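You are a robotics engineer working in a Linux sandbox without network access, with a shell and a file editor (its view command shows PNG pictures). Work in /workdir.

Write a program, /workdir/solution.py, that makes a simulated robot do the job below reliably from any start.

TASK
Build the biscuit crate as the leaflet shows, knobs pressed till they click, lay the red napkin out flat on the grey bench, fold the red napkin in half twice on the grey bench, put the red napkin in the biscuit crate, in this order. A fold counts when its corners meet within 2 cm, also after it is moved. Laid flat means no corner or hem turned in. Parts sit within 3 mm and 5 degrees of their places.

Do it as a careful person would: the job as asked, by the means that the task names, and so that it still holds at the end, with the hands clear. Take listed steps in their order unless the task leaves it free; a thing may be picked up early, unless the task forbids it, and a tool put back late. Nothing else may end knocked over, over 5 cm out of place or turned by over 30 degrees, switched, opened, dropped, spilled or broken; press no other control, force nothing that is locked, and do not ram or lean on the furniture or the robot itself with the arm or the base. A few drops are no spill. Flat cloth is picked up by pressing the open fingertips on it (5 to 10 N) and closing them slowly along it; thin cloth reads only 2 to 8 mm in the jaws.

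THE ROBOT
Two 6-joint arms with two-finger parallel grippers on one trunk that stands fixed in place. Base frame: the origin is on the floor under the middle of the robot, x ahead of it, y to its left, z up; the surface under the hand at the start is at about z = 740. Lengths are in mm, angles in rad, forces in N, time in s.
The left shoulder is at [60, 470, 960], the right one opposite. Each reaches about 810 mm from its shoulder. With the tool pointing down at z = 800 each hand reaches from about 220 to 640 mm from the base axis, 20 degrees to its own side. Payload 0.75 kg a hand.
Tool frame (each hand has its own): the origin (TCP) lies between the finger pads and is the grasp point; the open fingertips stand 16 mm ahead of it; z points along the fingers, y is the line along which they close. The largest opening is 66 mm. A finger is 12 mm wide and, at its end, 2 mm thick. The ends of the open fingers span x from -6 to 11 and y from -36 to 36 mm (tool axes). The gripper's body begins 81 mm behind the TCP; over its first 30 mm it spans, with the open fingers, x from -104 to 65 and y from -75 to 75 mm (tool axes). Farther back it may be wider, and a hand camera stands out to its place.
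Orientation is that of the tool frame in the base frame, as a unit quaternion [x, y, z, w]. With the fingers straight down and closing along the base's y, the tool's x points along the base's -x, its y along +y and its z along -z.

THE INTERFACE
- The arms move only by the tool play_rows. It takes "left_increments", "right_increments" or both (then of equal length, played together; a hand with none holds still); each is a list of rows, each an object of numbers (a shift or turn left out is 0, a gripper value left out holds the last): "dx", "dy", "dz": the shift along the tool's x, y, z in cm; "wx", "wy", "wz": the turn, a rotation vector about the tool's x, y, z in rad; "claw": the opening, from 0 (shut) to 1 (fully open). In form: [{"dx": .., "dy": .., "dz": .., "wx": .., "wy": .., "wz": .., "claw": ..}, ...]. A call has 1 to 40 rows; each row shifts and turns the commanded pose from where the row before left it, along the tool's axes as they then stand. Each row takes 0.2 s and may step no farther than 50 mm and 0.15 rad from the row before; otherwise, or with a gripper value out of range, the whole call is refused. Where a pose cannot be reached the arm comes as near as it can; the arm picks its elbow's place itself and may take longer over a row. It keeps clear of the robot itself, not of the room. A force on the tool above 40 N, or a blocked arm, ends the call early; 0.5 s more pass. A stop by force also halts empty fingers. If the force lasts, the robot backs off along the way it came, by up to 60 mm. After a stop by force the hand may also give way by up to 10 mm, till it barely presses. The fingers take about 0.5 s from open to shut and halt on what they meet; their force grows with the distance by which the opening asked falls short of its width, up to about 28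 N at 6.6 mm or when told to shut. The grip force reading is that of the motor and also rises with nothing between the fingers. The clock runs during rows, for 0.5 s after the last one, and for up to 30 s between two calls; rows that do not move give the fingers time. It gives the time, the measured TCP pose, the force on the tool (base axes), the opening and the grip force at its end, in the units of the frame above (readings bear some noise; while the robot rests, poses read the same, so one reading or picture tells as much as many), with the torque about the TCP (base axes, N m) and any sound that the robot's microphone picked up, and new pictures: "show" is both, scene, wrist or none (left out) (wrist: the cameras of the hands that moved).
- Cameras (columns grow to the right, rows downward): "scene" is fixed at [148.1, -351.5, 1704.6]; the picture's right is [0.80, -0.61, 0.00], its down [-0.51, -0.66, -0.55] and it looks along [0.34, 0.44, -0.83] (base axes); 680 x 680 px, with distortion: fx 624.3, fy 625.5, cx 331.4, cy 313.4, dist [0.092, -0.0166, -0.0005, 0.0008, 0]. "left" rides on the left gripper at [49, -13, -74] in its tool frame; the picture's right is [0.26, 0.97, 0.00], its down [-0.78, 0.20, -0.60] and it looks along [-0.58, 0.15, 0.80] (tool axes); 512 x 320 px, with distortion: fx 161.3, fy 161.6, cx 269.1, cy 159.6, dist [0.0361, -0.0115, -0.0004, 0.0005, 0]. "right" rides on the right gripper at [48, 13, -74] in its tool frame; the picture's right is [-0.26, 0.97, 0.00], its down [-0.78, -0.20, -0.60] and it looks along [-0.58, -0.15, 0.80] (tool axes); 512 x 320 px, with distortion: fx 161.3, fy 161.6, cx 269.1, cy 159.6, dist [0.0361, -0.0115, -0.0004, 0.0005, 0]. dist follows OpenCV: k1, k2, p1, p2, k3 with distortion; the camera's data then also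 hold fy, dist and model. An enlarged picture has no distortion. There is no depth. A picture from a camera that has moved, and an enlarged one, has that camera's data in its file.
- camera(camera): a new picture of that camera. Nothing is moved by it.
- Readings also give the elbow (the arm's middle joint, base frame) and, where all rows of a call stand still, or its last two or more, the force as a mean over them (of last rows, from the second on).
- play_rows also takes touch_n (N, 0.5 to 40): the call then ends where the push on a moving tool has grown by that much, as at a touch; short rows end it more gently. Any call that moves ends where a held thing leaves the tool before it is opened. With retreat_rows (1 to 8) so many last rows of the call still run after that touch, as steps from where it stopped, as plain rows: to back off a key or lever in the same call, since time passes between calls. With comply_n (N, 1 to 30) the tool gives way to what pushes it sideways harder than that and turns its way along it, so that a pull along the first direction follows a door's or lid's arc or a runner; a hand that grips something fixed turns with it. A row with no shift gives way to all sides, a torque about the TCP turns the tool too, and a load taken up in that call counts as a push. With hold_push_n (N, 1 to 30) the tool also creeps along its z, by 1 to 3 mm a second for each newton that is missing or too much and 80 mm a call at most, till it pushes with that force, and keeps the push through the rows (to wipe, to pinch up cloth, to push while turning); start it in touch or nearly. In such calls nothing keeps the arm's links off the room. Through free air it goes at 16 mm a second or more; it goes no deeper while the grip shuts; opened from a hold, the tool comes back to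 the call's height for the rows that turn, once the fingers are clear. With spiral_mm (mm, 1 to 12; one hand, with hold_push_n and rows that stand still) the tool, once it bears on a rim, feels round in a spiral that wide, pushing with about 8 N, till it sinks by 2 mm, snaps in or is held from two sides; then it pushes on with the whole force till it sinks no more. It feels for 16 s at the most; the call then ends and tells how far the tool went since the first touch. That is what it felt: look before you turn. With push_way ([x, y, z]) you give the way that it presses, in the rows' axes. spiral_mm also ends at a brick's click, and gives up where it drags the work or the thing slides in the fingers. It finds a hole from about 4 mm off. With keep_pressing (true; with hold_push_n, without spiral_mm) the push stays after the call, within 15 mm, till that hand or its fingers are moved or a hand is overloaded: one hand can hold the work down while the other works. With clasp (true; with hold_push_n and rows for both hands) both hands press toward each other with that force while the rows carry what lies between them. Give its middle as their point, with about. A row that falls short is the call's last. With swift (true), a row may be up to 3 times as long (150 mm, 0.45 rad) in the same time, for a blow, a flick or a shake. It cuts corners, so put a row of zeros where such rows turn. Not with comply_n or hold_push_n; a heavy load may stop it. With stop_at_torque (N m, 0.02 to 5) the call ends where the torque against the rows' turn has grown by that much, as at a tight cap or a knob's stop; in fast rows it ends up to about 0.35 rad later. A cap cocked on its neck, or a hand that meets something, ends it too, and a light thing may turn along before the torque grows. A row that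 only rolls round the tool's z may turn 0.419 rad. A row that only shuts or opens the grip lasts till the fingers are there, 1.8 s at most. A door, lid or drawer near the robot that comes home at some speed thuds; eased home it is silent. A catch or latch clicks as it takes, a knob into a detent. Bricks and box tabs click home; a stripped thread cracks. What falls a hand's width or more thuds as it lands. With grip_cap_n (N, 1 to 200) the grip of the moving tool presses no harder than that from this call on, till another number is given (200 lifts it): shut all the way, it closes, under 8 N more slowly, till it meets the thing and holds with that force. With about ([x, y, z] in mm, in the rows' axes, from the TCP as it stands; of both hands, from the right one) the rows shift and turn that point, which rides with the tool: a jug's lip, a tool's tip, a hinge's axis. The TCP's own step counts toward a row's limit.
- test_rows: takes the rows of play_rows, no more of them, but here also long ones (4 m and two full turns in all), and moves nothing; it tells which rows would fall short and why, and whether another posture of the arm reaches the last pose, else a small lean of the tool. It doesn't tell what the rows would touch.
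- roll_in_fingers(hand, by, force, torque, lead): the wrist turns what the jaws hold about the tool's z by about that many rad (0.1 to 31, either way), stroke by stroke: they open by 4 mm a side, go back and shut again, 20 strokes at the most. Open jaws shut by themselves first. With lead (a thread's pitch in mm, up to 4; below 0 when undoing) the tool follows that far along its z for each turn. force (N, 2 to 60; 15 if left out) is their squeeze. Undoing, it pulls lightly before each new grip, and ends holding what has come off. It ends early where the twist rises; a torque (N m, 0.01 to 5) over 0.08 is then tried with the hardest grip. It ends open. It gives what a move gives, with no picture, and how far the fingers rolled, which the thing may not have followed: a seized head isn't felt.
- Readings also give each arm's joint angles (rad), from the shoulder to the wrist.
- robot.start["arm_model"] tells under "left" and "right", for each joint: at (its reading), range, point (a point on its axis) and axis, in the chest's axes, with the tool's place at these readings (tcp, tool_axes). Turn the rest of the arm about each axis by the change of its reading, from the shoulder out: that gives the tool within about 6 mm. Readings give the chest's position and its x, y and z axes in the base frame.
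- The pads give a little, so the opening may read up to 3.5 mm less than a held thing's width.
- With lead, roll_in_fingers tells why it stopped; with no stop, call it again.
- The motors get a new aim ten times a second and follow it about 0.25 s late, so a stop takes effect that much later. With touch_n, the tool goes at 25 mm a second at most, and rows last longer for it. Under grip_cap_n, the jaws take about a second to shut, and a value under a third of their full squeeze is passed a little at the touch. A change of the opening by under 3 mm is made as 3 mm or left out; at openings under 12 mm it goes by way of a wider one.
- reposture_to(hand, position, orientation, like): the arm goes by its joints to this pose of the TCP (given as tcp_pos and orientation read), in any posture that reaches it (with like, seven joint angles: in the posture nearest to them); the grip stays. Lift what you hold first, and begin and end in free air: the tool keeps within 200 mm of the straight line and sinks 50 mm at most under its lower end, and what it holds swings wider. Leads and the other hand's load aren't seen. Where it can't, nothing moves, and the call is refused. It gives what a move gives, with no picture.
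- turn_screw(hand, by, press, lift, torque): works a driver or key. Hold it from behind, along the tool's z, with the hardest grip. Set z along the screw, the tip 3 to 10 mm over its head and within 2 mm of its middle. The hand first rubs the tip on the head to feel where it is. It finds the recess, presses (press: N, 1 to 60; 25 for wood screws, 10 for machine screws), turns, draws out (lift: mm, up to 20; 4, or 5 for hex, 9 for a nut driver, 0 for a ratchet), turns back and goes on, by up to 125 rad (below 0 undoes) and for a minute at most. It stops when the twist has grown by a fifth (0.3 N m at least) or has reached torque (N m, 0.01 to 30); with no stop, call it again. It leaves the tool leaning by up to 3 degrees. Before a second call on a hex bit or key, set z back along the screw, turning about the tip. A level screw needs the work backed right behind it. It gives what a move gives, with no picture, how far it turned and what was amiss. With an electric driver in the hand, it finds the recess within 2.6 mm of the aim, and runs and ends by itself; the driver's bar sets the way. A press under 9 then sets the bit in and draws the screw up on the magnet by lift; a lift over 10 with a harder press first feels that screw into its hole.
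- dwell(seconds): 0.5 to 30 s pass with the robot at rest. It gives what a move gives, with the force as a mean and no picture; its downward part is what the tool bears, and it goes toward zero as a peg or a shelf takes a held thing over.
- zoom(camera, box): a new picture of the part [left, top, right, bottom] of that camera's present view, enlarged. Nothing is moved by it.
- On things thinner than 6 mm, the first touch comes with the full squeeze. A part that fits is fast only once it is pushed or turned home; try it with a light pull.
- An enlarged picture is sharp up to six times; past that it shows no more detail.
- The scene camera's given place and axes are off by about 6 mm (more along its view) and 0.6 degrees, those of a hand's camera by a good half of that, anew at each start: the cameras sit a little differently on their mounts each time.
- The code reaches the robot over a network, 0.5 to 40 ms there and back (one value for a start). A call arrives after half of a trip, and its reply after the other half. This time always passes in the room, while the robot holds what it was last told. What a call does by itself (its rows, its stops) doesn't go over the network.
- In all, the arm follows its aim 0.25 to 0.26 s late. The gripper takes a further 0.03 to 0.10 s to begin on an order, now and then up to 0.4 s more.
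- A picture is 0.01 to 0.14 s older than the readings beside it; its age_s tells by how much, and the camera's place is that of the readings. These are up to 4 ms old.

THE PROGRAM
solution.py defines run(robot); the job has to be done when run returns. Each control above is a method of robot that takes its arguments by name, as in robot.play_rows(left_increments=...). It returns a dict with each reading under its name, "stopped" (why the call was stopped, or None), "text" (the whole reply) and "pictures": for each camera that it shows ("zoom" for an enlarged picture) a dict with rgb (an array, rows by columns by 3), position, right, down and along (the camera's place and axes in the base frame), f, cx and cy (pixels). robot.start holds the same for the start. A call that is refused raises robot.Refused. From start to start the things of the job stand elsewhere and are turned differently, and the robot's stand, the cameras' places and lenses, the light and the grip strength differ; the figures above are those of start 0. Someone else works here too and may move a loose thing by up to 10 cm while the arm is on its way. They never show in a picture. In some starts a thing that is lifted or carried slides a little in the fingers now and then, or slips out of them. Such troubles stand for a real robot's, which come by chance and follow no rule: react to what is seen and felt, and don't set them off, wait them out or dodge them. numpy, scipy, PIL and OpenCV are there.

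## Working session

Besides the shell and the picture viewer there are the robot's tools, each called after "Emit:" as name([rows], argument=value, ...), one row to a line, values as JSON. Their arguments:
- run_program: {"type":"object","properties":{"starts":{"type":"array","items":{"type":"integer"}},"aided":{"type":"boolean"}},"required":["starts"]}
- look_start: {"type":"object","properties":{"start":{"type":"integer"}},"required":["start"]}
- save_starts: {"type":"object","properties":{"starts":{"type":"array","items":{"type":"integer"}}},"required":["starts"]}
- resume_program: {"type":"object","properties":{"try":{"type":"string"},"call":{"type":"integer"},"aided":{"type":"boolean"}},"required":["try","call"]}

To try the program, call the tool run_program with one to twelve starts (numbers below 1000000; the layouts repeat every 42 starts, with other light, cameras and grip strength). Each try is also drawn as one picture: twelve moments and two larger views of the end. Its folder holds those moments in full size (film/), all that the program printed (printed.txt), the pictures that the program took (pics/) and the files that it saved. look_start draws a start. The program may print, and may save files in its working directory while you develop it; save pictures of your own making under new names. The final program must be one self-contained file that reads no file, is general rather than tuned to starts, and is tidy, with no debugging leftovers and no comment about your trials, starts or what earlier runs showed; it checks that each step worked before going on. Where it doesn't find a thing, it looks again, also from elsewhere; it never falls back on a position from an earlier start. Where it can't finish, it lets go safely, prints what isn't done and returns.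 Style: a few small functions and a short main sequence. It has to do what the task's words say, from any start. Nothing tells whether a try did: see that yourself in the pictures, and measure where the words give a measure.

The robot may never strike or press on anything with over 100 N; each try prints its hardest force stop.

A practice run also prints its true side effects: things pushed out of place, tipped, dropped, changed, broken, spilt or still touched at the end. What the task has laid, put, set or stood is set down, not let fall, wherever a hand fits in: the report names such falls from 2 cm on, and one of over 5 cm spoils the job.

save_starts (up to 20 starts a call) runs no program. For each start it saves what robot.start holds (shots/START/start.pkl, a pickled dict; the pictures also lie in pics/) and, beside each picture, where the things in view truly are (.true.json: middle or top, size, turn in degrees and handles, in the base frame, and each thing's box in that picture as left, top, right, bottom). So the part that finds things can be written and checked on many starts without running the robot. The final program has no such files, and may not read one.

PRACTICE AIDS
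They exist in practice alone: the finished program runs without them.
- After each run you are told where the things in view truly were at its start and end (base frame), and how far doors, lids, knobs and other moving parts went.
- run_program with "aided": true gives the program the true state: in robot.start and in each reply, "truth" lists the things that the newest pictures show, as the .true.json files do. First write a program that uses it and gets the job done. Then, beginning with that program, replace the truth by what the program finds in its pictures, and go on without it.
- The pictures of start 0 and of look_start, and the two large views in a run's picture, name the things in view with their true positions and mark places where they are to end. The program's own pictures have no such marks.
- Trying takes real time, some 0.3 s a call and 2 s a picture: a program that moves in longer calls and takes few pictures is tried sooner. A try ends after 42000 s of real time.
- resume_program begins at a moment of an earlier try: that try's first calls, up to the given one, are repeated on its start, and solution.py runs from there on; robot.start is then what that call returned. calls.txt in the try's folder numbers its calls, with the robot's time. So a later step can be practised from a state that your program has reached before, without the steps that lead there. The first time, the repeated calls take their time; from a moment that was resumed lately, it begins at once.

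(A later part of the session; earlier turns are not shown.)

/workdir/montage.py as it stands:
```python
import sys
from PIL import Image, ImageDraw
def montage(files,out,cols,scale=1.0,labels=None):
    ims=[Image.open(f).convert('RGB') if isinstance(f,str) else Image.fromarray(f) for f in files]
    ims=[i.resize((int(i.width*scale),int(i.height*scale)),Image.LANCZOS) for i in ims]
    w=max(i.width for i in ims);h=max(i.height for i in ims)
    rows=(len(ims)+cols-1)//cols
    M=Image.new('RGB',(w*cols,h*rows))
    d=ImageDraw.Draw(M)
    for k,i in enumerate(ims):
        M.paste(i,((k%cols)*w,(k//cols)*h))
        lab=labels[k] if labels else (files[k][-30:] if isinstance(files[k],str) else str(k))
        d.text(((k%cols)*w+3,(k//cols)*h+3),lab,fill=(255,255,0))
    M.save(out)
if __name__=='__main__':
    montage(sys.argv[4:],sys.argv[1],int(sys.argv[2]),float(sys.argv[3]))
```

```bash
cd /workdir && grep -E "press|lean|SOUND|STOP|CLICK|==" runs/018_start1/log.txt; ls runs/018_start1/*press*; python3 montage.py tmp/m.jpg 2 0.8 runs/018_start1/*press*.jpg
```

```text
   0 #324 == knob 4
 328 #360 press plan 0.60 left [ 0.  -0.1 -1. ] [0.9 0.5 0. ]
 332 #364   press look 0.80 [-0.6  0.   0. ]
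 339 #368    SOUND heard: snap
 339 #368   lean 6 off [ 0.8 -0.9 -0.4] F [ 1.2 -5.3 18.3] w 3.80
 342 #370 == knob 3
 396 #413 press plan 0.39 left [ 0.1 -0.  -1. ] [0.5 0.9 0. ]
 400 #417   press look 0.86 [ 0.2 -0.1  0. ]
 407 #421    SOUND heard: snap
 407 #421   lean 6 off [ 0.4 -0.7 -0. ] F [-3.6  2.8 13. ] w 3.80
 410 #423 == knob 2
 449 #447 == knob 2
 511 #492 == knob 2
 553 #526 press plan 0.00 left [ 0.  0. -1.] [0.7 0.7 0. ]
 558 #530   press look 0.77 [-0.6  0.1 -0. ]
 564 #534   lean 6 off [ 1.1 -0.5  0.6] F [ 0.  -1.9 15.4] w 3.80
 565 #535    SOUND heard: snap
 565 #535   lean 10 off [ 0.7 -0.3 -0.2] F [ 1.3 -0.1 20.5] w 3.80
 568 #537 == knob 1
 610 #571 press plan 4.15 right [ 0.2  0.1 -1. ] [ 0.3 -1.   0. ]
 617 #576   press look 0.78 [-0.5  0.2  0. ]
 624 #580   lean 6 off [-0.2  0.5  0.2] F [-3.9 -4.  14.3] w 4.20
 625 #581    SOUND heard: snap
 625 #581   lean 10 off [-0.3  1.  -1. ] F [-6.2 -6.3 15.3] w 4.20
runs/018_start1/v0364_press.jpg
runs/018_start1/v0417_press.jpg
runs/018_start1/v0530_press.jpg
runs/018_start1/v0576_press.jpg
```

View /workdir/tmp/m.jpg

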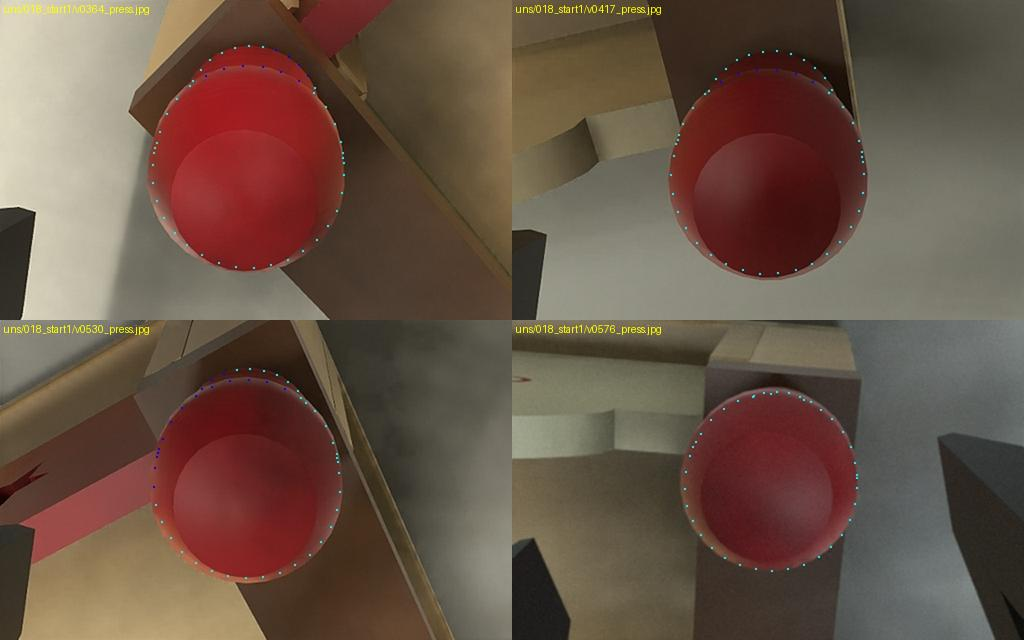

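```bash
cd /workdir && ls runs exp; for d in runs/00*; do echo $d $(ls $d | wc -l) $(ls $d/pics 2>/dev/null | wc -l); done; grep -l -i napkin exp/*.py; cat load.py montage.py
```

```text
exp:
e1.py
e10.py
e2.py
e3.py
e4.py
e5.py
e6.py
e7.py
e8.py
e9.py

runs:
004_start7
005_start0
006_start0
007_start7
008_start3
008_start8
009_start3
010_start29
011_start1
011_start2
011_start5
012_start0
012_start2
012_start5
013_start29
013_start5
014_start27
014_start29
014_start3
015_start1
015_start12
015_start5
015_start7
016_start1
016_start12
016_start29
016_start5
017_start1
018_start1
runs/004_start7 6 30
runs/005_start0 6 28
runs/006_start0 6 52
runs/007_start7 6 50
runs/008_start3 6 42
runs/008_start8 6 42
runs/009_start3 7 32
exp/e2.py
exp/e3.py
import glob
for _f in sorted(glob.glob('/workdir/lib/[a-z]_*.py')):
    exec(compile(open(_f).read(), _f, 'exec'))
import pickle, json, time
from PIL import Image
from montage import montage
np.set_printoptions(precision=2, suppress=True, linewidth=200, legacy="1.25")
def pic_of(d,white=(1,1,1)):
    E=d['eye']
    return Picture(dict(rgb=d['rgb'],f=d['f'],cx=d['centre'][0],cy=d['centre'][1],right=E[:3,0],down=E[:3,1],along=E[:3,2],position=E[:3,3]),d.get('white',white))
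def overlay(pic,eye,things,up=1,others=()):
    im=cv2.resize(pic.rgb,None,fx=up,fy=up,interpolation=cv2.INTER_CUBIC).copy()
    for t in things:
        pts,px,n,free=visible_edges(t,list(things)+list(others),pic,eye,False)
        for p,f in zip(px,free):
            x,y=(p*up).astype(int); im[y:y+1+(up>1),x:x+1+(up>1)]=(0,255,255) if f else (0,0,255)
    return im
def rectify(pic,eye,T,origin,u,v,ur,vr,k=12,grid=2):
    us=np.arange(ur[0],ur[1],1/k); vs=np.arange(vr[1],vr[0],-1/k)
    P=np.array(origin,float)+us[None,:,None]*np.array(u)+vs[:,None,None]*np.array(v)
    px=(pic.project(apply(T,P),eye)-0.5).astype(np.float32)
    im=cv2.remap(pic.rgb,px,None,cv2.INTER_CUBIC).copy()
    for a in range(int(np.ceil(ur[0])),int(ur[1])+1):
        if a%grid: continue
        x=int((a-ur[0])*k)
        for b in range(int(np.ceil(vr[0])),int(vr[1])+1):
            if b%grid: continue
            y=int((vr[1]-b)*k); cv2.circle(im,(x,y),1 if (a%10==0 or b%10==0) else 0,(0,0,255),-1)
        if a%(5*grid)==0 or grid<=2 and a%4==0: cv2.putText(im,str(a),(x-8,im.shape[0]-4),0,0.35,(0,0,0),1)
    for b in range(int(np.ceil(vr[0])),int(vr[1])+1):
        if b%(5*grid)==0 or grid<=2 and b%4==0: cv2.putText(im,str(b),(1,int((vr[1]-b)*k)+3),0,0.35,(0,0,0),1)
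    return im
import sys
from PIL import Image, ImageDraw
def montage(files,out,cols,scale=1.0,labels=None):
    ims=[Image.open(f).convert('RGB') if isinstance(f,str) else Image.fromarray(f) for f in files]
    ims=[i.resize((int(i.width*scale),int(i.height*scale)),Image.LANCZOS) for i in ims]
    w=max(i.width for i in ims);h=max(i.height for i in ims)
    rows=(len(ims)+cols-1)//cols
    M=Image.new('RGB',(w*cols,h*rows))
    d=ImageDraw.Draw(M)
    for k,i in enumerate(ims):
        M.paste(i,((k%cols)*w,(k//cols)*h))
        lab=labels[k] if labels else (files[k][-30:] if isinstance(files[k],str) else str(k))
        d.text(((k%cols)*w+3,(k//cols)*h+3),lab,fill=(255,255,0))
    M.save(out)
if __name__=='__main__':
    montage(sys.argv[4:],sys.argv[1],int(sys.argv[2]),float(sys.argv[3]))
```

```bash
cd /workdir && cat exp/e3.py; ls runs/005_start0/pics runs/004_start7/pics runs/006_start0/pics; cat runs/005_start0/printed.txt | head -60
```

```text
def nap(robot):
    t=truth(robot,'red napkin')[0]; log('   nap',t['own_corners'],t['lies_open'],t['top_z']); return t
def run(robot):
    L,R=Arm(robot,'left'),Arm(robot,'right')
    for a in (L,R): log(gap(a.forward(a.joints),a.pose), (a.inverse(a.pose)-a.joints)*1000)
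    t=nap(robot); C=np.array(t['own_corners']); c=np.array(t['centre'])
    k=np.argmax(np.linalg.norm(C-c,axis=1)); d=unit((c-C[k])[:2])
    L.reposture(frame([340,400,1000],pointing_down()))
    for dist,w,f in ((42,50,7),(50,66,7),(60,66,10),(80,66,10)):
        P=C[k][:2]+d*dist; Rt=pointing_down(heading(-d))
        R.move(frame([*P,850],Rt),width=w); R.reposture(R.aim)
        R.move(frame([*P,780],Rt),step=15,rest=1)
        R.move(frame([*P,735],Rt),step=5,touch_n=6,show='wrist'); rep(R,'touch')
        R.play([R.aim]*14,np.r_[w,w,np.linspace(w,0,10),0,0],hold_push_n=f,show='wrist'); rep(R,'pinch')
        R.move(frame([*P,850],Rt),step=20,show='wrist'); rep(R,'lift'); t=nap(robot)
        if R.width>0.5: break
    R.reposture(R.aim)
    R.move(frame([400,-300,1000],Rt),step=20); rep(R); nap(robot)
    R.move(frame([360,-300,1180],Rt),step=20,rest=5); rep(R); nap(robot)
    R.move(frame([360,-150,1100],Rt),step=20,rest=5); rep(R); nap(robot)
    R.move(frame([480,-530,790],Rt),step=20); rep(R); nap(robot)
    R.move(frame([480,-530,770],Rt),step=20); R.grip(66)
    R.move(frame([250,-500,1000],Rt),show='wrist'); nap(robot)
    b=truth(robot,'crate base')[0]; B=frame([*b['centre'][:2],740],turn(Z,b['yaw']+90))
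    D=pointing_down(b['yaw']+90)
    L.move(frame(apply(B,[-165,115,160]),D),width=0)
    L.move(frame(apply(B,[-160,115,50]),D),rest=2); rep(L)
    for x in (-140,-130,-120,-110,-100):
        L.move(frame(apply(B,[x,115,50]),D),step=5,touch_n=20); rep(L,'push')
    L.move(frame(apply(B,[-160,115,50]),D),frame(apply(B,[-160,115,160]),D)); log(truth(robot,'crate base'))
runs/004_start7/pics:
000_left.json
000_left.png
000_right.json
000_right.png
000_scene.json
000_scene.png
001_zoom.json
001_zoom.png
002_zoom.json
002_zoom.png
003_zoom.json
003_zoom.png
004_zoom.json
004_zoom.png
005_zoom.json
005_zoom.png
006_zoom.json
006_zoom.png
007_zoom.json
007_zoom.png
008_zoom.json
008_zoom.png
009_zoom.json
009_zoom.png
010_zoom.json
010_zoom.png
011_zoom.json
011_zoom.png
012_zoom.json
012_zoom.png

runs/005_start0/pics:
000_left.json
000_left.png
000_right.json
000_right.png
000_scene.json
000_scene.png
041_left.json
041_left.png
041_scene.json
041_scene.png
042_left.json
042_left.png
042_scene.json
042_scene.png
043_zoom.json
043_zoom.png
044_left.json
044_left.png
044_scene.json
044_scene.png
045_left.json
045_left.png
045_scene.json
045_scene.png
046_left.json
046_left.png
046_scene.json
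046_scene.png

runs/006_start0/pics:
000_left.json
000_left.png
000_right.json
000_right.png
000_scene.json
000_scene.png
002_scene.json
002_scene.png
003_zoom.json
003_zoom.png
004_zoom.json
004_zoom.png
005_zoom.json
005_zoom.png
006_zoom.json
006_zoom.png
007_left.json
007_left.png
008_zoom.json
008_zoom.png
009_left.json
009_left.png
010_zoom.json
010_zoom.png
011_left.json
011_left.png
012_left.json
012_left.png
014_zoom.json
014_zoom.png
017_left.json
017_left.png
018_zoom.json
018_zoom.png
019_zoom.json
019_zoom.png
020_zoom.json
020_zoom.png
023_left.json
023_left.png
024_zoom.json
024_zoom.png
025_zoom.json
025_zoom.png
029_left.json
029_left.png
030_zoom.json
030_zoom.png
031_zoom.json
031_zoom.png
032_zoom.json
032_zoom.png
/workdir/runs/005_start0 ['.link', 'solution.py', 'printed.txt', 'pics'] 3.13.15 (main, Aug  5 2026, 12:25:43) [GCC 15.3.0]
go t 2.7 real 1.7 right p [ 302.2 -396.5  998.6] err [ 2.2  3.5 -1.4] rot err [0.5 0.1 0.2] F [8.8, 3.1, 2.1] None [0.29, -0.326, 0.0, 2.115, 0.007, 1.353, 0.284] 66.0
clock: 2.7
left_tcp_pos: [346.4, 299.8, 1085.0]
left_orientation: [0.0, 1.0, 0.003, -0.004]
left_wrist_force: [1.1, 0.2, 0.4]
left_torque: [0.09, 0.05, 0.03]
left_width: 66.0
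left_grasp_force: 0.1
left_joint angles: [0.536, -0.079, 0.0, 1.58, 0.0, 1.653, 0.534]
left_elbow: [90.8, 452.1, 1264.2]
right_tcp_pos: [302.2, -396.5, 998.6]
right_orientation: [-0.002, 1.0, 0.004, -0.001]
right_wrist_force: [8.8, 3.1, 2.1]
right_torque: [-0.02, -0.27, 0.01]
right_width: 66.0
right_grasp_force: 0.2
right_joint angles: [0.29, -0.326, 0.0, 2.115, 0.007, 1.353, 0.284]
right_elbow: [22.0, -481.1, 1262.9]
right joints allow a turn about the tool's z of: [2.793, -3.316]
chest position: [0.0, 0.2, 959.9]
chest axes: [[1.0, 0.0, 0.0], [0.0, 1.0, 0.0], [0.0, 0.0, 1.0]]
zero t 3.5 real 2.2 right p [ 301.7 -397.6  998.4] err [ 1.7  2.4 -1.6] rot err [0.3 0.1 0. ] F [8.3, 3.7, 2.0] None [0.284, -0.328, 0.0, 2.119, 0.009, 1.353, 0.281] 66.0
zero t 4.2 real 2.6 right p [ 301.6 -397.6  998.3] err [ 1.6  2.4 -1.7] rot err [0.3 0.2 0. ] F [8.6, 3.6, 2.4] None [0.284, -0.33, 0.0, 2.119, 0.009, 1.353, 0.281] 66.0
zero t 4.9 real 3.1 right p [ 301.4 -397.7  998.2] err [ 1.4  2.3 -1.8] rot err [0.3 0.2 0. ] F [8.4, 3.9, 1.5] None [0.284, -0.33, 0.0, 2.119, 0.009, 1.353, 0.281] 66.0
dwell t 7.4 real 4.5 right p [ 300.6 -398.   998. ] err [ 0.6  2.  -2. ] rot err [0.3 0.2 0. ] F [7.2, 2.2, 1.0] None [0.284, -0.33, 0.0, 2.121, 0.009, 1.354, 0.281] 66.0
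clock: 7.4
left_tcp_pos: [346.5, 299.8, 1084.9]
left_orientation: [0.0, 1.0, 0.003, -0.004]
left_wrist_force: [1.2, 0.0, -0.3]
left_mean force: [0.18, -0.34, 0.62]
left_torque: [0.09, 0.02, 0.02]
left_width: 66.0
left_grasp_force: 0.0
left_joint angles: [0.536, -0.079, 0.0, 1.58, 0.002, 1.651, 0.534]
left_elbow: [90.8, 452.1, 1264.2]
right_tcp_pos: [300.6, -398.0, 998.0]
right_orientation: [0.0, 1.0, 0.003, -0.002]
right_wrist_force: [7.2, 2.2, 1.0]
right_mean force: [7.57, 3.17, 0.68]
right_torque: [-0.03, -0.22, -0.01]
right_width: 66.0
right_grasp_force: 0.2
right_joint angles: [0.284, -0.33, 0.0, 2.121, 0.009, 1.354, 0.281]
right_elbow: [20.9, -481.0, 1263.0]
chest position: [0.0, 0.2, 959.9]
chest axes: [[1.0, 0.0, 0.0], [0.0, 1.0, 0.0], [0.0, 0.0, 1.0]]
go t 8.1 real 5.2 right p [ 301.  -398.5  997.9] err [ 0.   1.5 -2.1] rot err [0.5 0.3 0. ] F [3.4, 1.6, -1.1] None [0.283, -0.33, 0.0, 2.121, 0.009, 1.354, 0.279] 66.0
go t 8.9 real 5.7 right p [ 301.  -398.7  998. ] err [-1.   1.3 -2. ] rot err [0.5 0.3 0. ] F [3.3, 1.8, -1.7] None [0.281, -0.33, 0.0, 2.121, 0.009, 1.354, 0.279] 66.0
go t 9.6 real 6.2 right p [ 301.1 -399.4  998.3] err [-1.9  0.6 -1.7] rot err [0.5 0.2 0. ] F [0.3, 0.7, -3.2] None [0.278, -0.332, 0.0, 2.121, 0.009, 1.354, 0.276] 66.0
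go t 10.3 real 6.7 right p [ 301.3 -399.7  998.4] err [-2.7  0.3 -1.6] rot err [0.5 0.2 0. ] F [-3.0, 0.1, -4.0] None [0.276, -0.332, 0.0, 2.121, 0.009, 1.354, 0.274] 66.0
go t 11.0 real 7.1 right p [ 301.5 -399.7  998.6] err [-3.5  0.3 -1.4] rot err [0.5 0.2 0. ] F [-5.3, -2.0, -4.5] None [0.276, -0.332, 0.0, 2.121, 0.009, 1.354, 0.274] 66.0
go t 11.8 real 7.6 right p [ 302.3 -399.8  999.6] err [-3.7  0.2 -0.4] rot err [0.5 0.  0. ] F [-7.6, -0.4, -4.2] None [0.276, -0.332, 0.0, 2.117, 0.009, 1.354, 0.272] 66.0
go t 12.5 real 8.0 right p [ 302.5 -399.7  999.8] err [-2.5  0.3 -0.2] rot err [0.5 0.  0. ] F [-6.2, -0.9, -4.9] None [0.276, -0.332, 0.0, 2.115, 0.009, 1.354, 0.272] 66.0
go t 13.2 real 8.7 right p [ 302.6 -399.7  999.9] err [-1.4  0.3 -0.1] rot err [0.5 0.  0. ] F [-1.5, -0.1, -0.3] None [0.276, -0.332, 0.0, 2.115, 0.009, 1.354, 0.272] 66.0
go t 13.9 real 9.2 right p [ 302.6 -399.7  999.9] err [-0.4  0.3 -0.1] rot err [ 0.5 -0.1  0. ] F [1.7, -0.3, 0.2] None [0.276, -0.332, 0.0, 2.115, 0.009, 1.354, 0.272] 66.0
go t 14.6 real 9.6 right p [ 302.6 -399.7  999.9] err [ 0.6  0.3 -0.1] rot err [ 0.5 -0.1  0. ] F [3.0, 0.2, 0.3] None [0.276, -0.332, 0.0, 2.115, 0.009, 1.354, 0.272] 66.0
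go t 15.4 real 10.1 right p [ 302.5 -399.7  999.8] err [ 1.5  0.3 -0.2] rot err [0.5 0.  0. ] F [6.2, 2.3, 2.1] None [0.276, -0.332, 0.0, 2.115, 0.009, 1.354, 0.272] 66.0
go t 16.1 real 10.5 right p [ 302.2 -399.5  999.7] err [ 2.2  0.5 -0.3] rot err [0.5 0.  0. ] F [6.8, -0.3, 1.1] None [0.276, -0.332, 0.0, 2.115, 0.009, 1.354, 0.274] 66.0
go t 16.8 real 11.0 right p [ 302.2 -399.2  999.2] err [ 2.2 -0.2 -0.8] rot err [0.5 0.  0. ] F [6.6, 1.8, 0.7] None [0.278, -0.332, 0.0, 2.117, 0.009, 1.356, 0.274] 66.0
```

View /workdir/runs/005_start0/film.png

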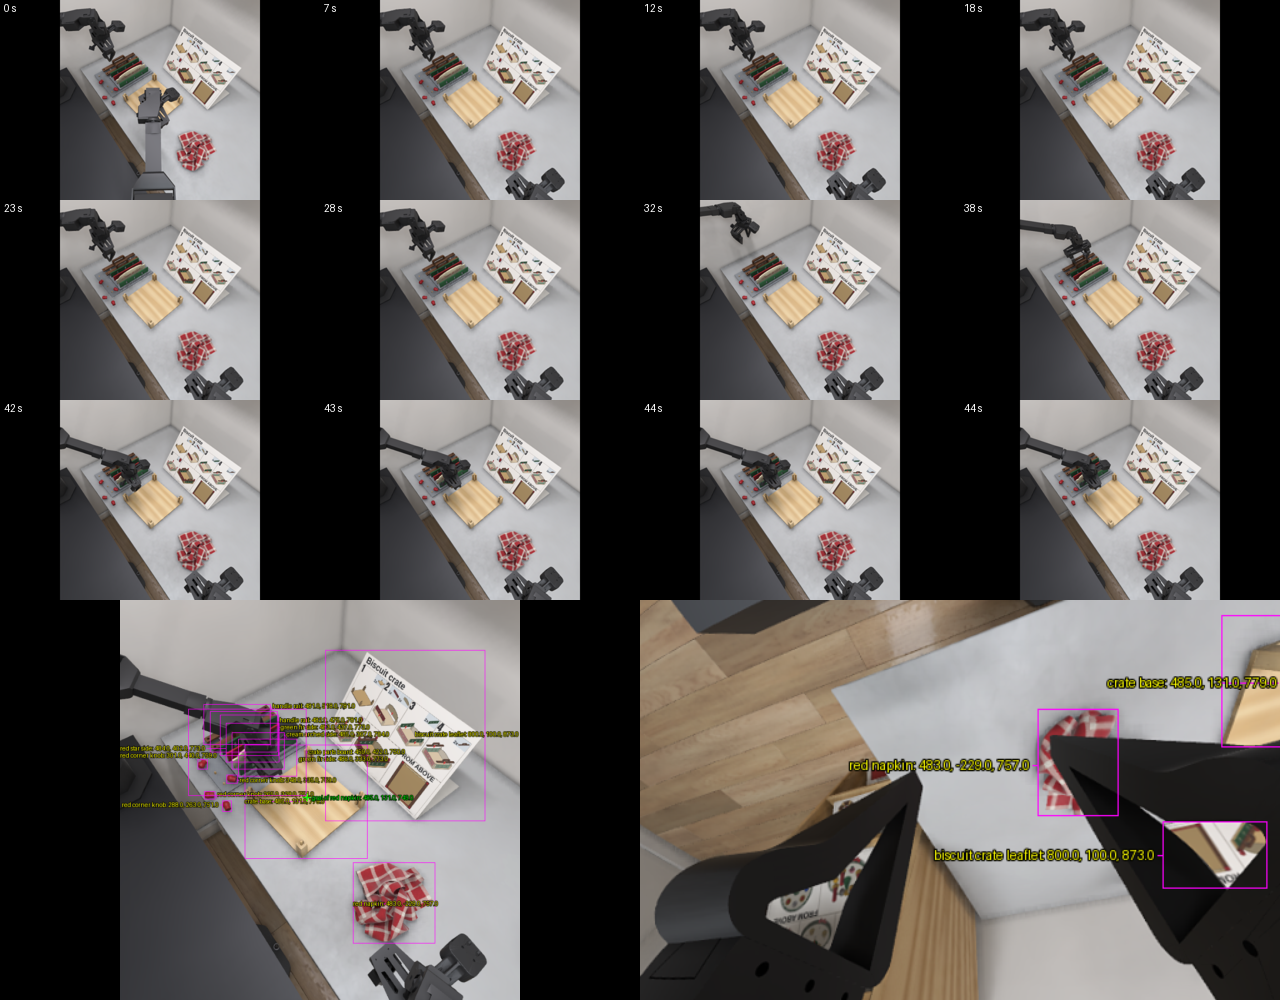

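```bash
cd /workdir && grep -l napkin runs/00*/solution.py; python3 - <<'EOF'
import json,glob
import numpy as np
from PIL import Image
from montage import montage
ims=[];labs=[]
for s in range(42):
    f=glob.glob(f'shots/{s}/pics/*scene*.true.json')
    T=json.load(open(f[0]))
    T=T if isinstance(T,list) else T.get('things',T)
    n=[t for t in T if 'napkin' in t['name']]
    if not n: print(s,'none'); continue
    n=n[0]
    if s==0: print(n)
    c=np.array(n['own_corners'])
    print(s,n['centre'],n.get('size'),n['lies_open'],(c-np.r_[n['centre'][:2],740]).round().astype(int).tolist())
    im=Image.open(f[0].replace('.true.json','.png')).convert('RGB')
    b=n['box']; cx,cy=(b[0]+b[2])/2,(b[1]+b[3])/2
    ims.append(np.array(im.crop((cx-90,cy-90,cx+90,cy+90))));labs.append(str(s))
montage(ims,'tmp/m.jpg',7,1.1,labs)
EOF
```

```text
runs/007_start7/solution.py
runs/008_start3/solution.py
runs/008_start8/solution.py
runs/009_start3/solution.py
{'name': 'red napkin', 'centre': [483.0, -229.0, 757.0], 'corners': [[393.0, -285.0, 749.0], [572.0, -304.0, 741.0], [598.0, -208.0, 741.0], [464.0, -126.0, 741.0]], 'top_z': 796.0, 'own_corners': [[441.0, -255.0, 740.0], [388.0, -229.0, 757.0], [434.0, -199.0, 771.0], [572.0, -304.0, 741.0]], 'lies_open': 0.25, 'box': [396, 446, 535, 583]}
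0 [483.0, -229.0, 757.0] None 0.25 [[-42, -26, 0], [-95, 0, 17], [-49, 30, 31], [89, -75, 1]]
1 [483.0, -229.0, 757.0] None 0.25 [[-42, -26, 0], [-95, 0, 17], [-49, 30, 31], [89, -75, 1]]
2 [483.0, -229.0, 757.0] None 0.25 [[-41, -26, 0], [-95, 0, 17], [-48, 30, 31], [89, -75, 1]]
3 [428.0, -245.0, 756.0] None 0.35 [[-40, -39, 1], [-99, 6, 14], [-13, 100, 1], [104, -84, 1]]
4 [483.0, -229.0, 757.0] None 0.25 [[-42, -26, 0], [-95, 0, 17], [-49, 30, 31], [89, -75, 1]]
5 [483.0, -229.0, 757.0] None 0.25 [[-42, -26, 0], [-95, 0, 17], [-49, 30, 31], [89, -75, 1]]
6 [483.0, -229.0, 757.0] None 0.25 [[-42, -26, 0], [-95, 0, 17], [-49, 30, 31], [89, -75, 1]]
7 [425.0, -206.0, 754.0] None 0.35 [[-28, -44, 1], [-94, 4, 1], [-26, 125, 7], [104, -52, 3]]
8 [412.0, -228.0, 756.0] None 0.34 [[-44, -32, 1], [-81, 48, 1], [8, 137, 1], [97, -98, 1]]
9 [483.0, -229.0, 757.0] None 0.25 [[-42, -26, 0], [-95, 0, 17], [-49, 30, 31], [89, -75, 1]]
10 [438.0, -242.0, 757.0] None 0.29 [[-49, -25, 1], [-71, 15, 53], [-29, 103, 1], [97, -90, 1]]
11 [440.0, -150.0, 758.0] None 0.3 [[-41, -43, 1], [-96, 27, 15], [-41, 118, 1], [82, -60, 2]]
12 [432.0, -273.0, 758.0] None 0.25 [[-46, -23, 1], [-39, 62, 51], [-50, 71, 36], [77, -94, 1]]
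13 [483.0, -229.0, 757.0] None 0.25 [[-42, -26, 0], [-95, 0, 17], [-49, 30, 31], [89, -75, 1]]
14 [435.0, -220.0, 755.0] None 0.36 [[-44, -39, 0], [-99, 20, 1], [-48, 122, 1], [132, -65, 1]]
15 [439.0, -211.0, 755.0] None 0.36 [[-44, -36, 1], [-102, 28, 4], [6, 131, 1], [101, -88, 1]]
16 [443.0, -265.0, 761.0] None 0.29 [[-45, -20, 1], [-75, 0, 29], [5, 114, 1], [90, -38, 1]]
17 [434.0, -215.0, 756.0] None 0.35 [[-46, -29, 1], [-91, 46, 10], [-26, 132, 1], [108, -94, 1]]
18 [444.0, -237.0, 755.0] None 0.32 [[-46, -41, 1], [-95, 25, 1], [6, 89, 1], [87, -52, 1]]
19 [420.0, -253.0, 758.0] None 0.29 [[-47, -24, 1], [-94, 55, 1], [10, 74, 1], [54, -120, 2]]
20 [483.0, -229.0, 757.0] None 0.25 [[-41, -26, 0], [-95, 0, 17], [-48, 30, 31], [89, -75, 1]]
21 [435.0, -221.0, 761.0] None 0.23 [[-43, -29, 1], [-95, 27, 1], [-27, 68, 9], [81, -90, 1]]
22 [483.0, -229.0, 757.0] None 0.25 [[-42, -26, 0], [-95, 0, 17], [-49, 30, 31], [89, -75, 1]]
23 [483.0, -229.0, 757.0] None 0.25 [[-42, -26, 0], [-95, 0, 17], [-49, 30, 31], [89, -75, 1]]
24 [420.0, -233.0, 757.0] None 0.32 [[-36, -26, 1], [-85, 28, 10], [-7, 142, 1], [81, -93, 2]]
25 [427.0, -213.0, 758.0] None 0.28 [[-49, -21, 1], [-3, 37, 35], [-53, 62, 26], [80, -107, 1]]
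26 [414.0, -251.0, 755.0] None 0.31 [[-17, -41, 1], [-90, 10, 1], [-65, 84, 1], [142, -51, 1]]
27 [429.0, -221.0, 754.0] None 0.38 [[-36, -30, 1], [-95, 24, 1], [2, 170, 1], [127, -67, 3]]
28 [483.0, -229.0, 757.0] None 0.25 [[-41, -26, 0], [-95, 0, 17], [-48, 30, 31], [89, -75, 1]]
29 [433.0, -210.0, 756.0] None 0.33 [[-39, -41, 1], [-98, 20, 2], [-52, 104, 1], [115, -65, 1]]
30 [437.0, -222.0, 755.0] None 0.36 [[-41, -39, 1], [-94, 25, 1], [31, 109, 2], [98, -83, 1]]
31 [483.0, -229.0, 757.0] None 0.25 [[-42, -26, 0], [-95, 0, 17], [-49, 30, 31], [89, -75, 1]]
32 [422.0, -213.0, 757.0] None 0.34 [[-67, -52, 1], [-95, 40, 5], [10, 84, 1], [87, -119, 1]]
33 [444.0, -263.0, 756.0] None 0.33 [[-49, -29, 1], [-104, -7, 26], [30, 136, 1], [102, -94, 1]]
34 [483.0, -229.0, 757.0] None 0.25 [[-42, -26, 0], [-95, 0, 17], [-49, 30, 31], [89, -75, 1]]
35 [483.0, -229.0, 757.0] None 0.25 [[-42, -26, 0], [-95, 0, 17], [-49, 30, 31], [89, -75, 1]]
36 [435.0, -219.0, 757.0] None 0.34 [[-32, -43, 1], [-91, 22, 1], [-7, 107, 1], [98, -84, 1]]
37 [483.0, -229.0, 757.0] None 0.25 [[-42, -26, 0], [-95, 0, 17], [-49, 30, 31], [89, -75, 1]]
38 [413.0, -216.0, 758.0] None 0.32 [[-52, -28, 0], [-80, 62, 1], [33, 75, 1], [86, -86, 1]]
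39 [483.0, -229.0, 757.0] None 0.25 [[-41, -26, 0], [-95, 0, 17], [-48, 30, 31], [89, -75, 1]]
40 [410.0, -219.0, 757.0] None 0.34 [[-40, -26, 1], [-82, 30, 4], [14, 126, 17], [114, -72, 1]]
41 [421.0, -200.0, 756.0] None 0.33 [[-21, -48, 1], [-92, -2, 1], [-3, 116, 1], [130, -45, 2]]
```

View /workdir/tmp/m.jpg

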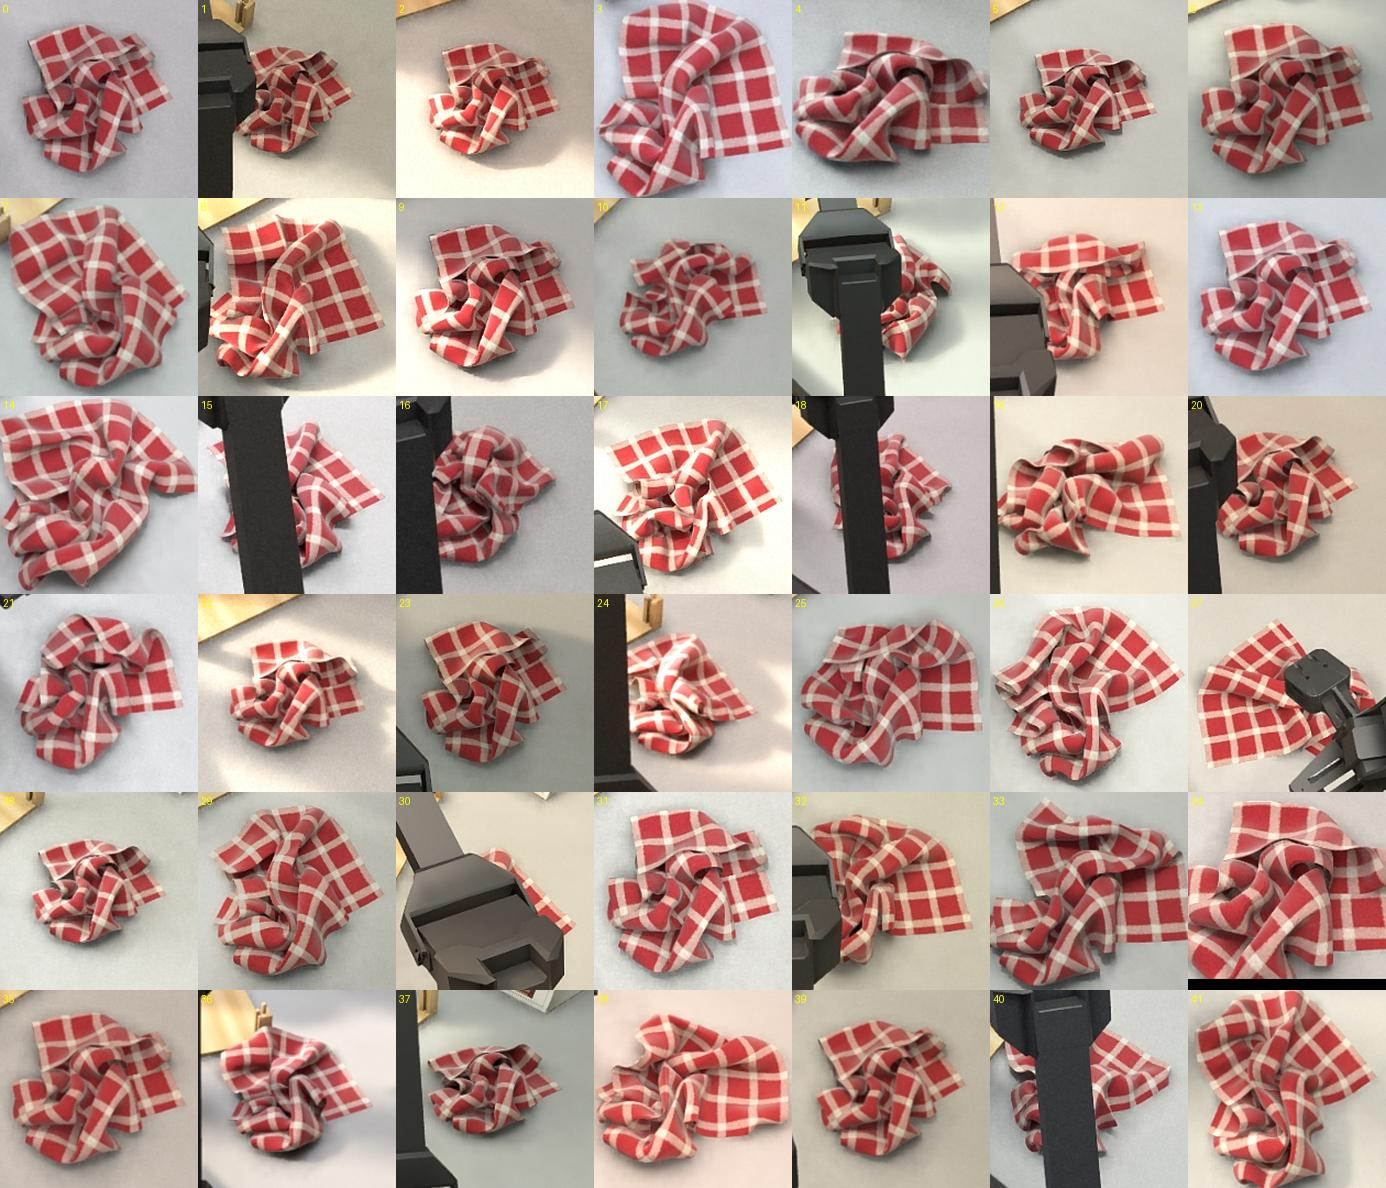

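View /workdir/runs/007_start7/film.png

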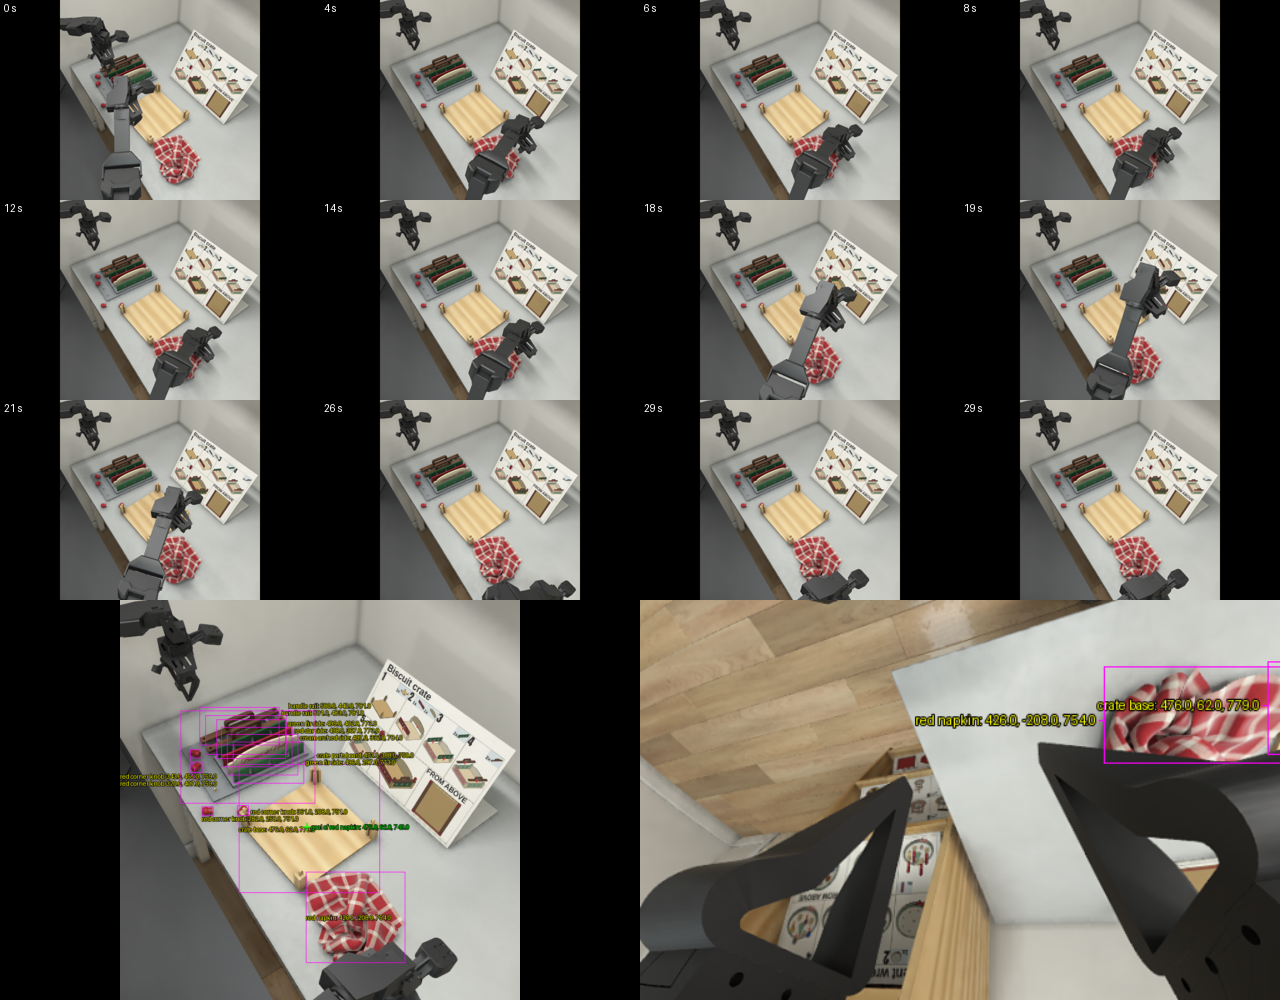

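View /workdir/runs/008_start8/film.png

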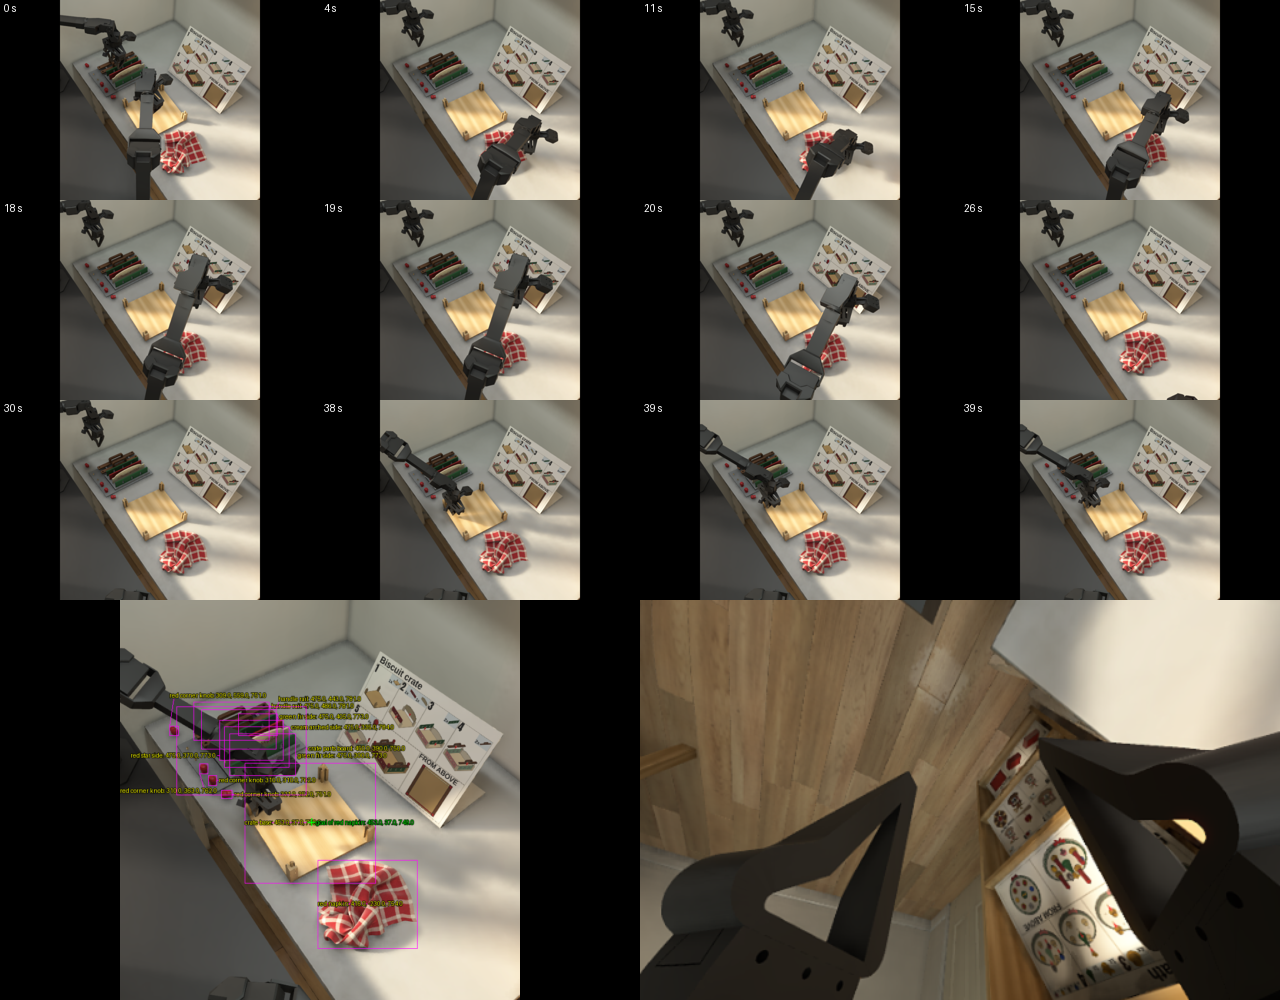

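```bash
cd /workdir && cat runs/008_start8/log.txt runs/007_start7/log.txt| cut -c1-220; ls runs/008_start8/pics runs/008_start8/film; cat exp/e2.py
```

```text
runs/008_start8/film:
00_0s.png
01_4s.png
02_11s.png
03_15s.png
04_18s.png
05_19s.png
06_20s.png
07_26s.png
08_30s.png
09_38s.png
10_39s.png
11_39s.png

runs/008_start8/pics:
000_left.json
000_left.png
000_right.json
000_right.png
000_scene.json
000_scene.png
002_right.json
002_right.png
002_scene.json
002_scene.png
004_right.json
004_right.png
005_right.json
005_right.png
007_right.json
007_right.png
007_scene.json
007_scene.png
009_right.json
009_right.png
009_scene.json
009_scene.png
010_right.json
010_right.png
010_scene.json
010_scene.png
011_scene.json
011_scene.png
012_scene.json
012_scene.png
013_right.json
013_right.png
013_scene.json
013_scene.png
015_right.json
015_right.png
015_scene.json
015_scene.png
021_scene.json
021_scene.png
022_scene.json
022_scene.png
def nap(x):
    for t in x.r.get('truth',[]):
        if 'napkin' in t['name']: print('   real %.0f'%(time.time()-x.t0),t['own_corners'],t['lies_open'],t['top_z']); return t
def sync(x,h,p,R):
    x.r=x.robot.reposture_to(hand=h,position=list(map(float,p)),orientation=list(map(float,Rot.from_matrix(R).as_quat())),like=x.r[h+'_joint angles']); x.cmd[h]=(np.array(p,float),R); x.rep(h,'sync')
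def run(robot):
    x=X(robot); print('start',time.time()%10000)
    t=nap(x); C=np.array(t['own_corners']); c=np.array(t['centre'])
    k=np.argmax(np.linalg.norm(C-c,axis=1)); d=(c-C[k])[:2]; d/=np.linalg.norm(d)
    P=C[k][:2]+d*28
    a=np.degrees(np.arctan2(-d[1],-d[0])); print(P,a)
    x.go('left',[340,400,1050],DOWN)
    R=Rz(a)@DOWN
    x.go('right',[*P,850],R,claw=0.45,show='both');nap(x)
    x.go('right',[*P,775],R,step=15,hold=2)
    x.go('right',[*P,740],R,step=5,touch_n=6,show='wrist')
    x.r=robot.play_rows(right_increments=[{'claw':c} for c in np.linspace(0.45,0,10)]+[{'claw':0}]*2,hold_push_n=7,show='wrist'); x.rep('right')
    x.cmd['right']=(np.array([*P,752.]),R)
    x.go('right',[*P,850],R,step=20,show='both');nap(x)
    sync(x,'right',[*P,860],R)
    x.go('right',[450,-252,1000],R,step=20,show='both');nap(x)
    x.go('right',[400,-252,1200],R,step=20,show='both');nap(x)
    x.go('right',[400,-100,1200],R,step=20,show='scene');nap(x)
    x.go('right',[400,-150,1150],R,step=20,show='scene');nap(x)
    x.go('right',[480,-550,790],R,step=20,show='both');nap(x)
    x.go('right',[480,-550,770],R,claw=1,hold=3)
    x.go('right',[250,-500,1000],R,show='both');nap(x)
    b=[t for t in x.r['truth'] if t['name']=='crate base'][0]
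    B=np.array(b['centre'][:2])
    x.go('left',[*(B+[-160,40]),900],DOWN,claw=0)
    x.go('left',[*(B+[-160,40]),780],DOWN)
    x.go('left',[*(B+[-160,40]),735],DOWN,step=5,touch_n=6)
    x.cmd['left']=(np.array([*(B+[-160,40]),pose(x.r,'left')[0][2]]),DOWN)
    x.go('left',x.cmd['left'][0]+[0,0,6],DOWN)
    x.go('left',x.cmd['left'][0]+[55,0,0],DOWN,step=5,show='scene')
    x.go('left',x.cmd['left'][0]+[-20,0,100],DOWN,show='scene')
    print('end',time.time()%10000)cat: runs/008_start8/log.txt: No such file or directory
cat: runs/007_start7/log.txt: No such file or directory
```

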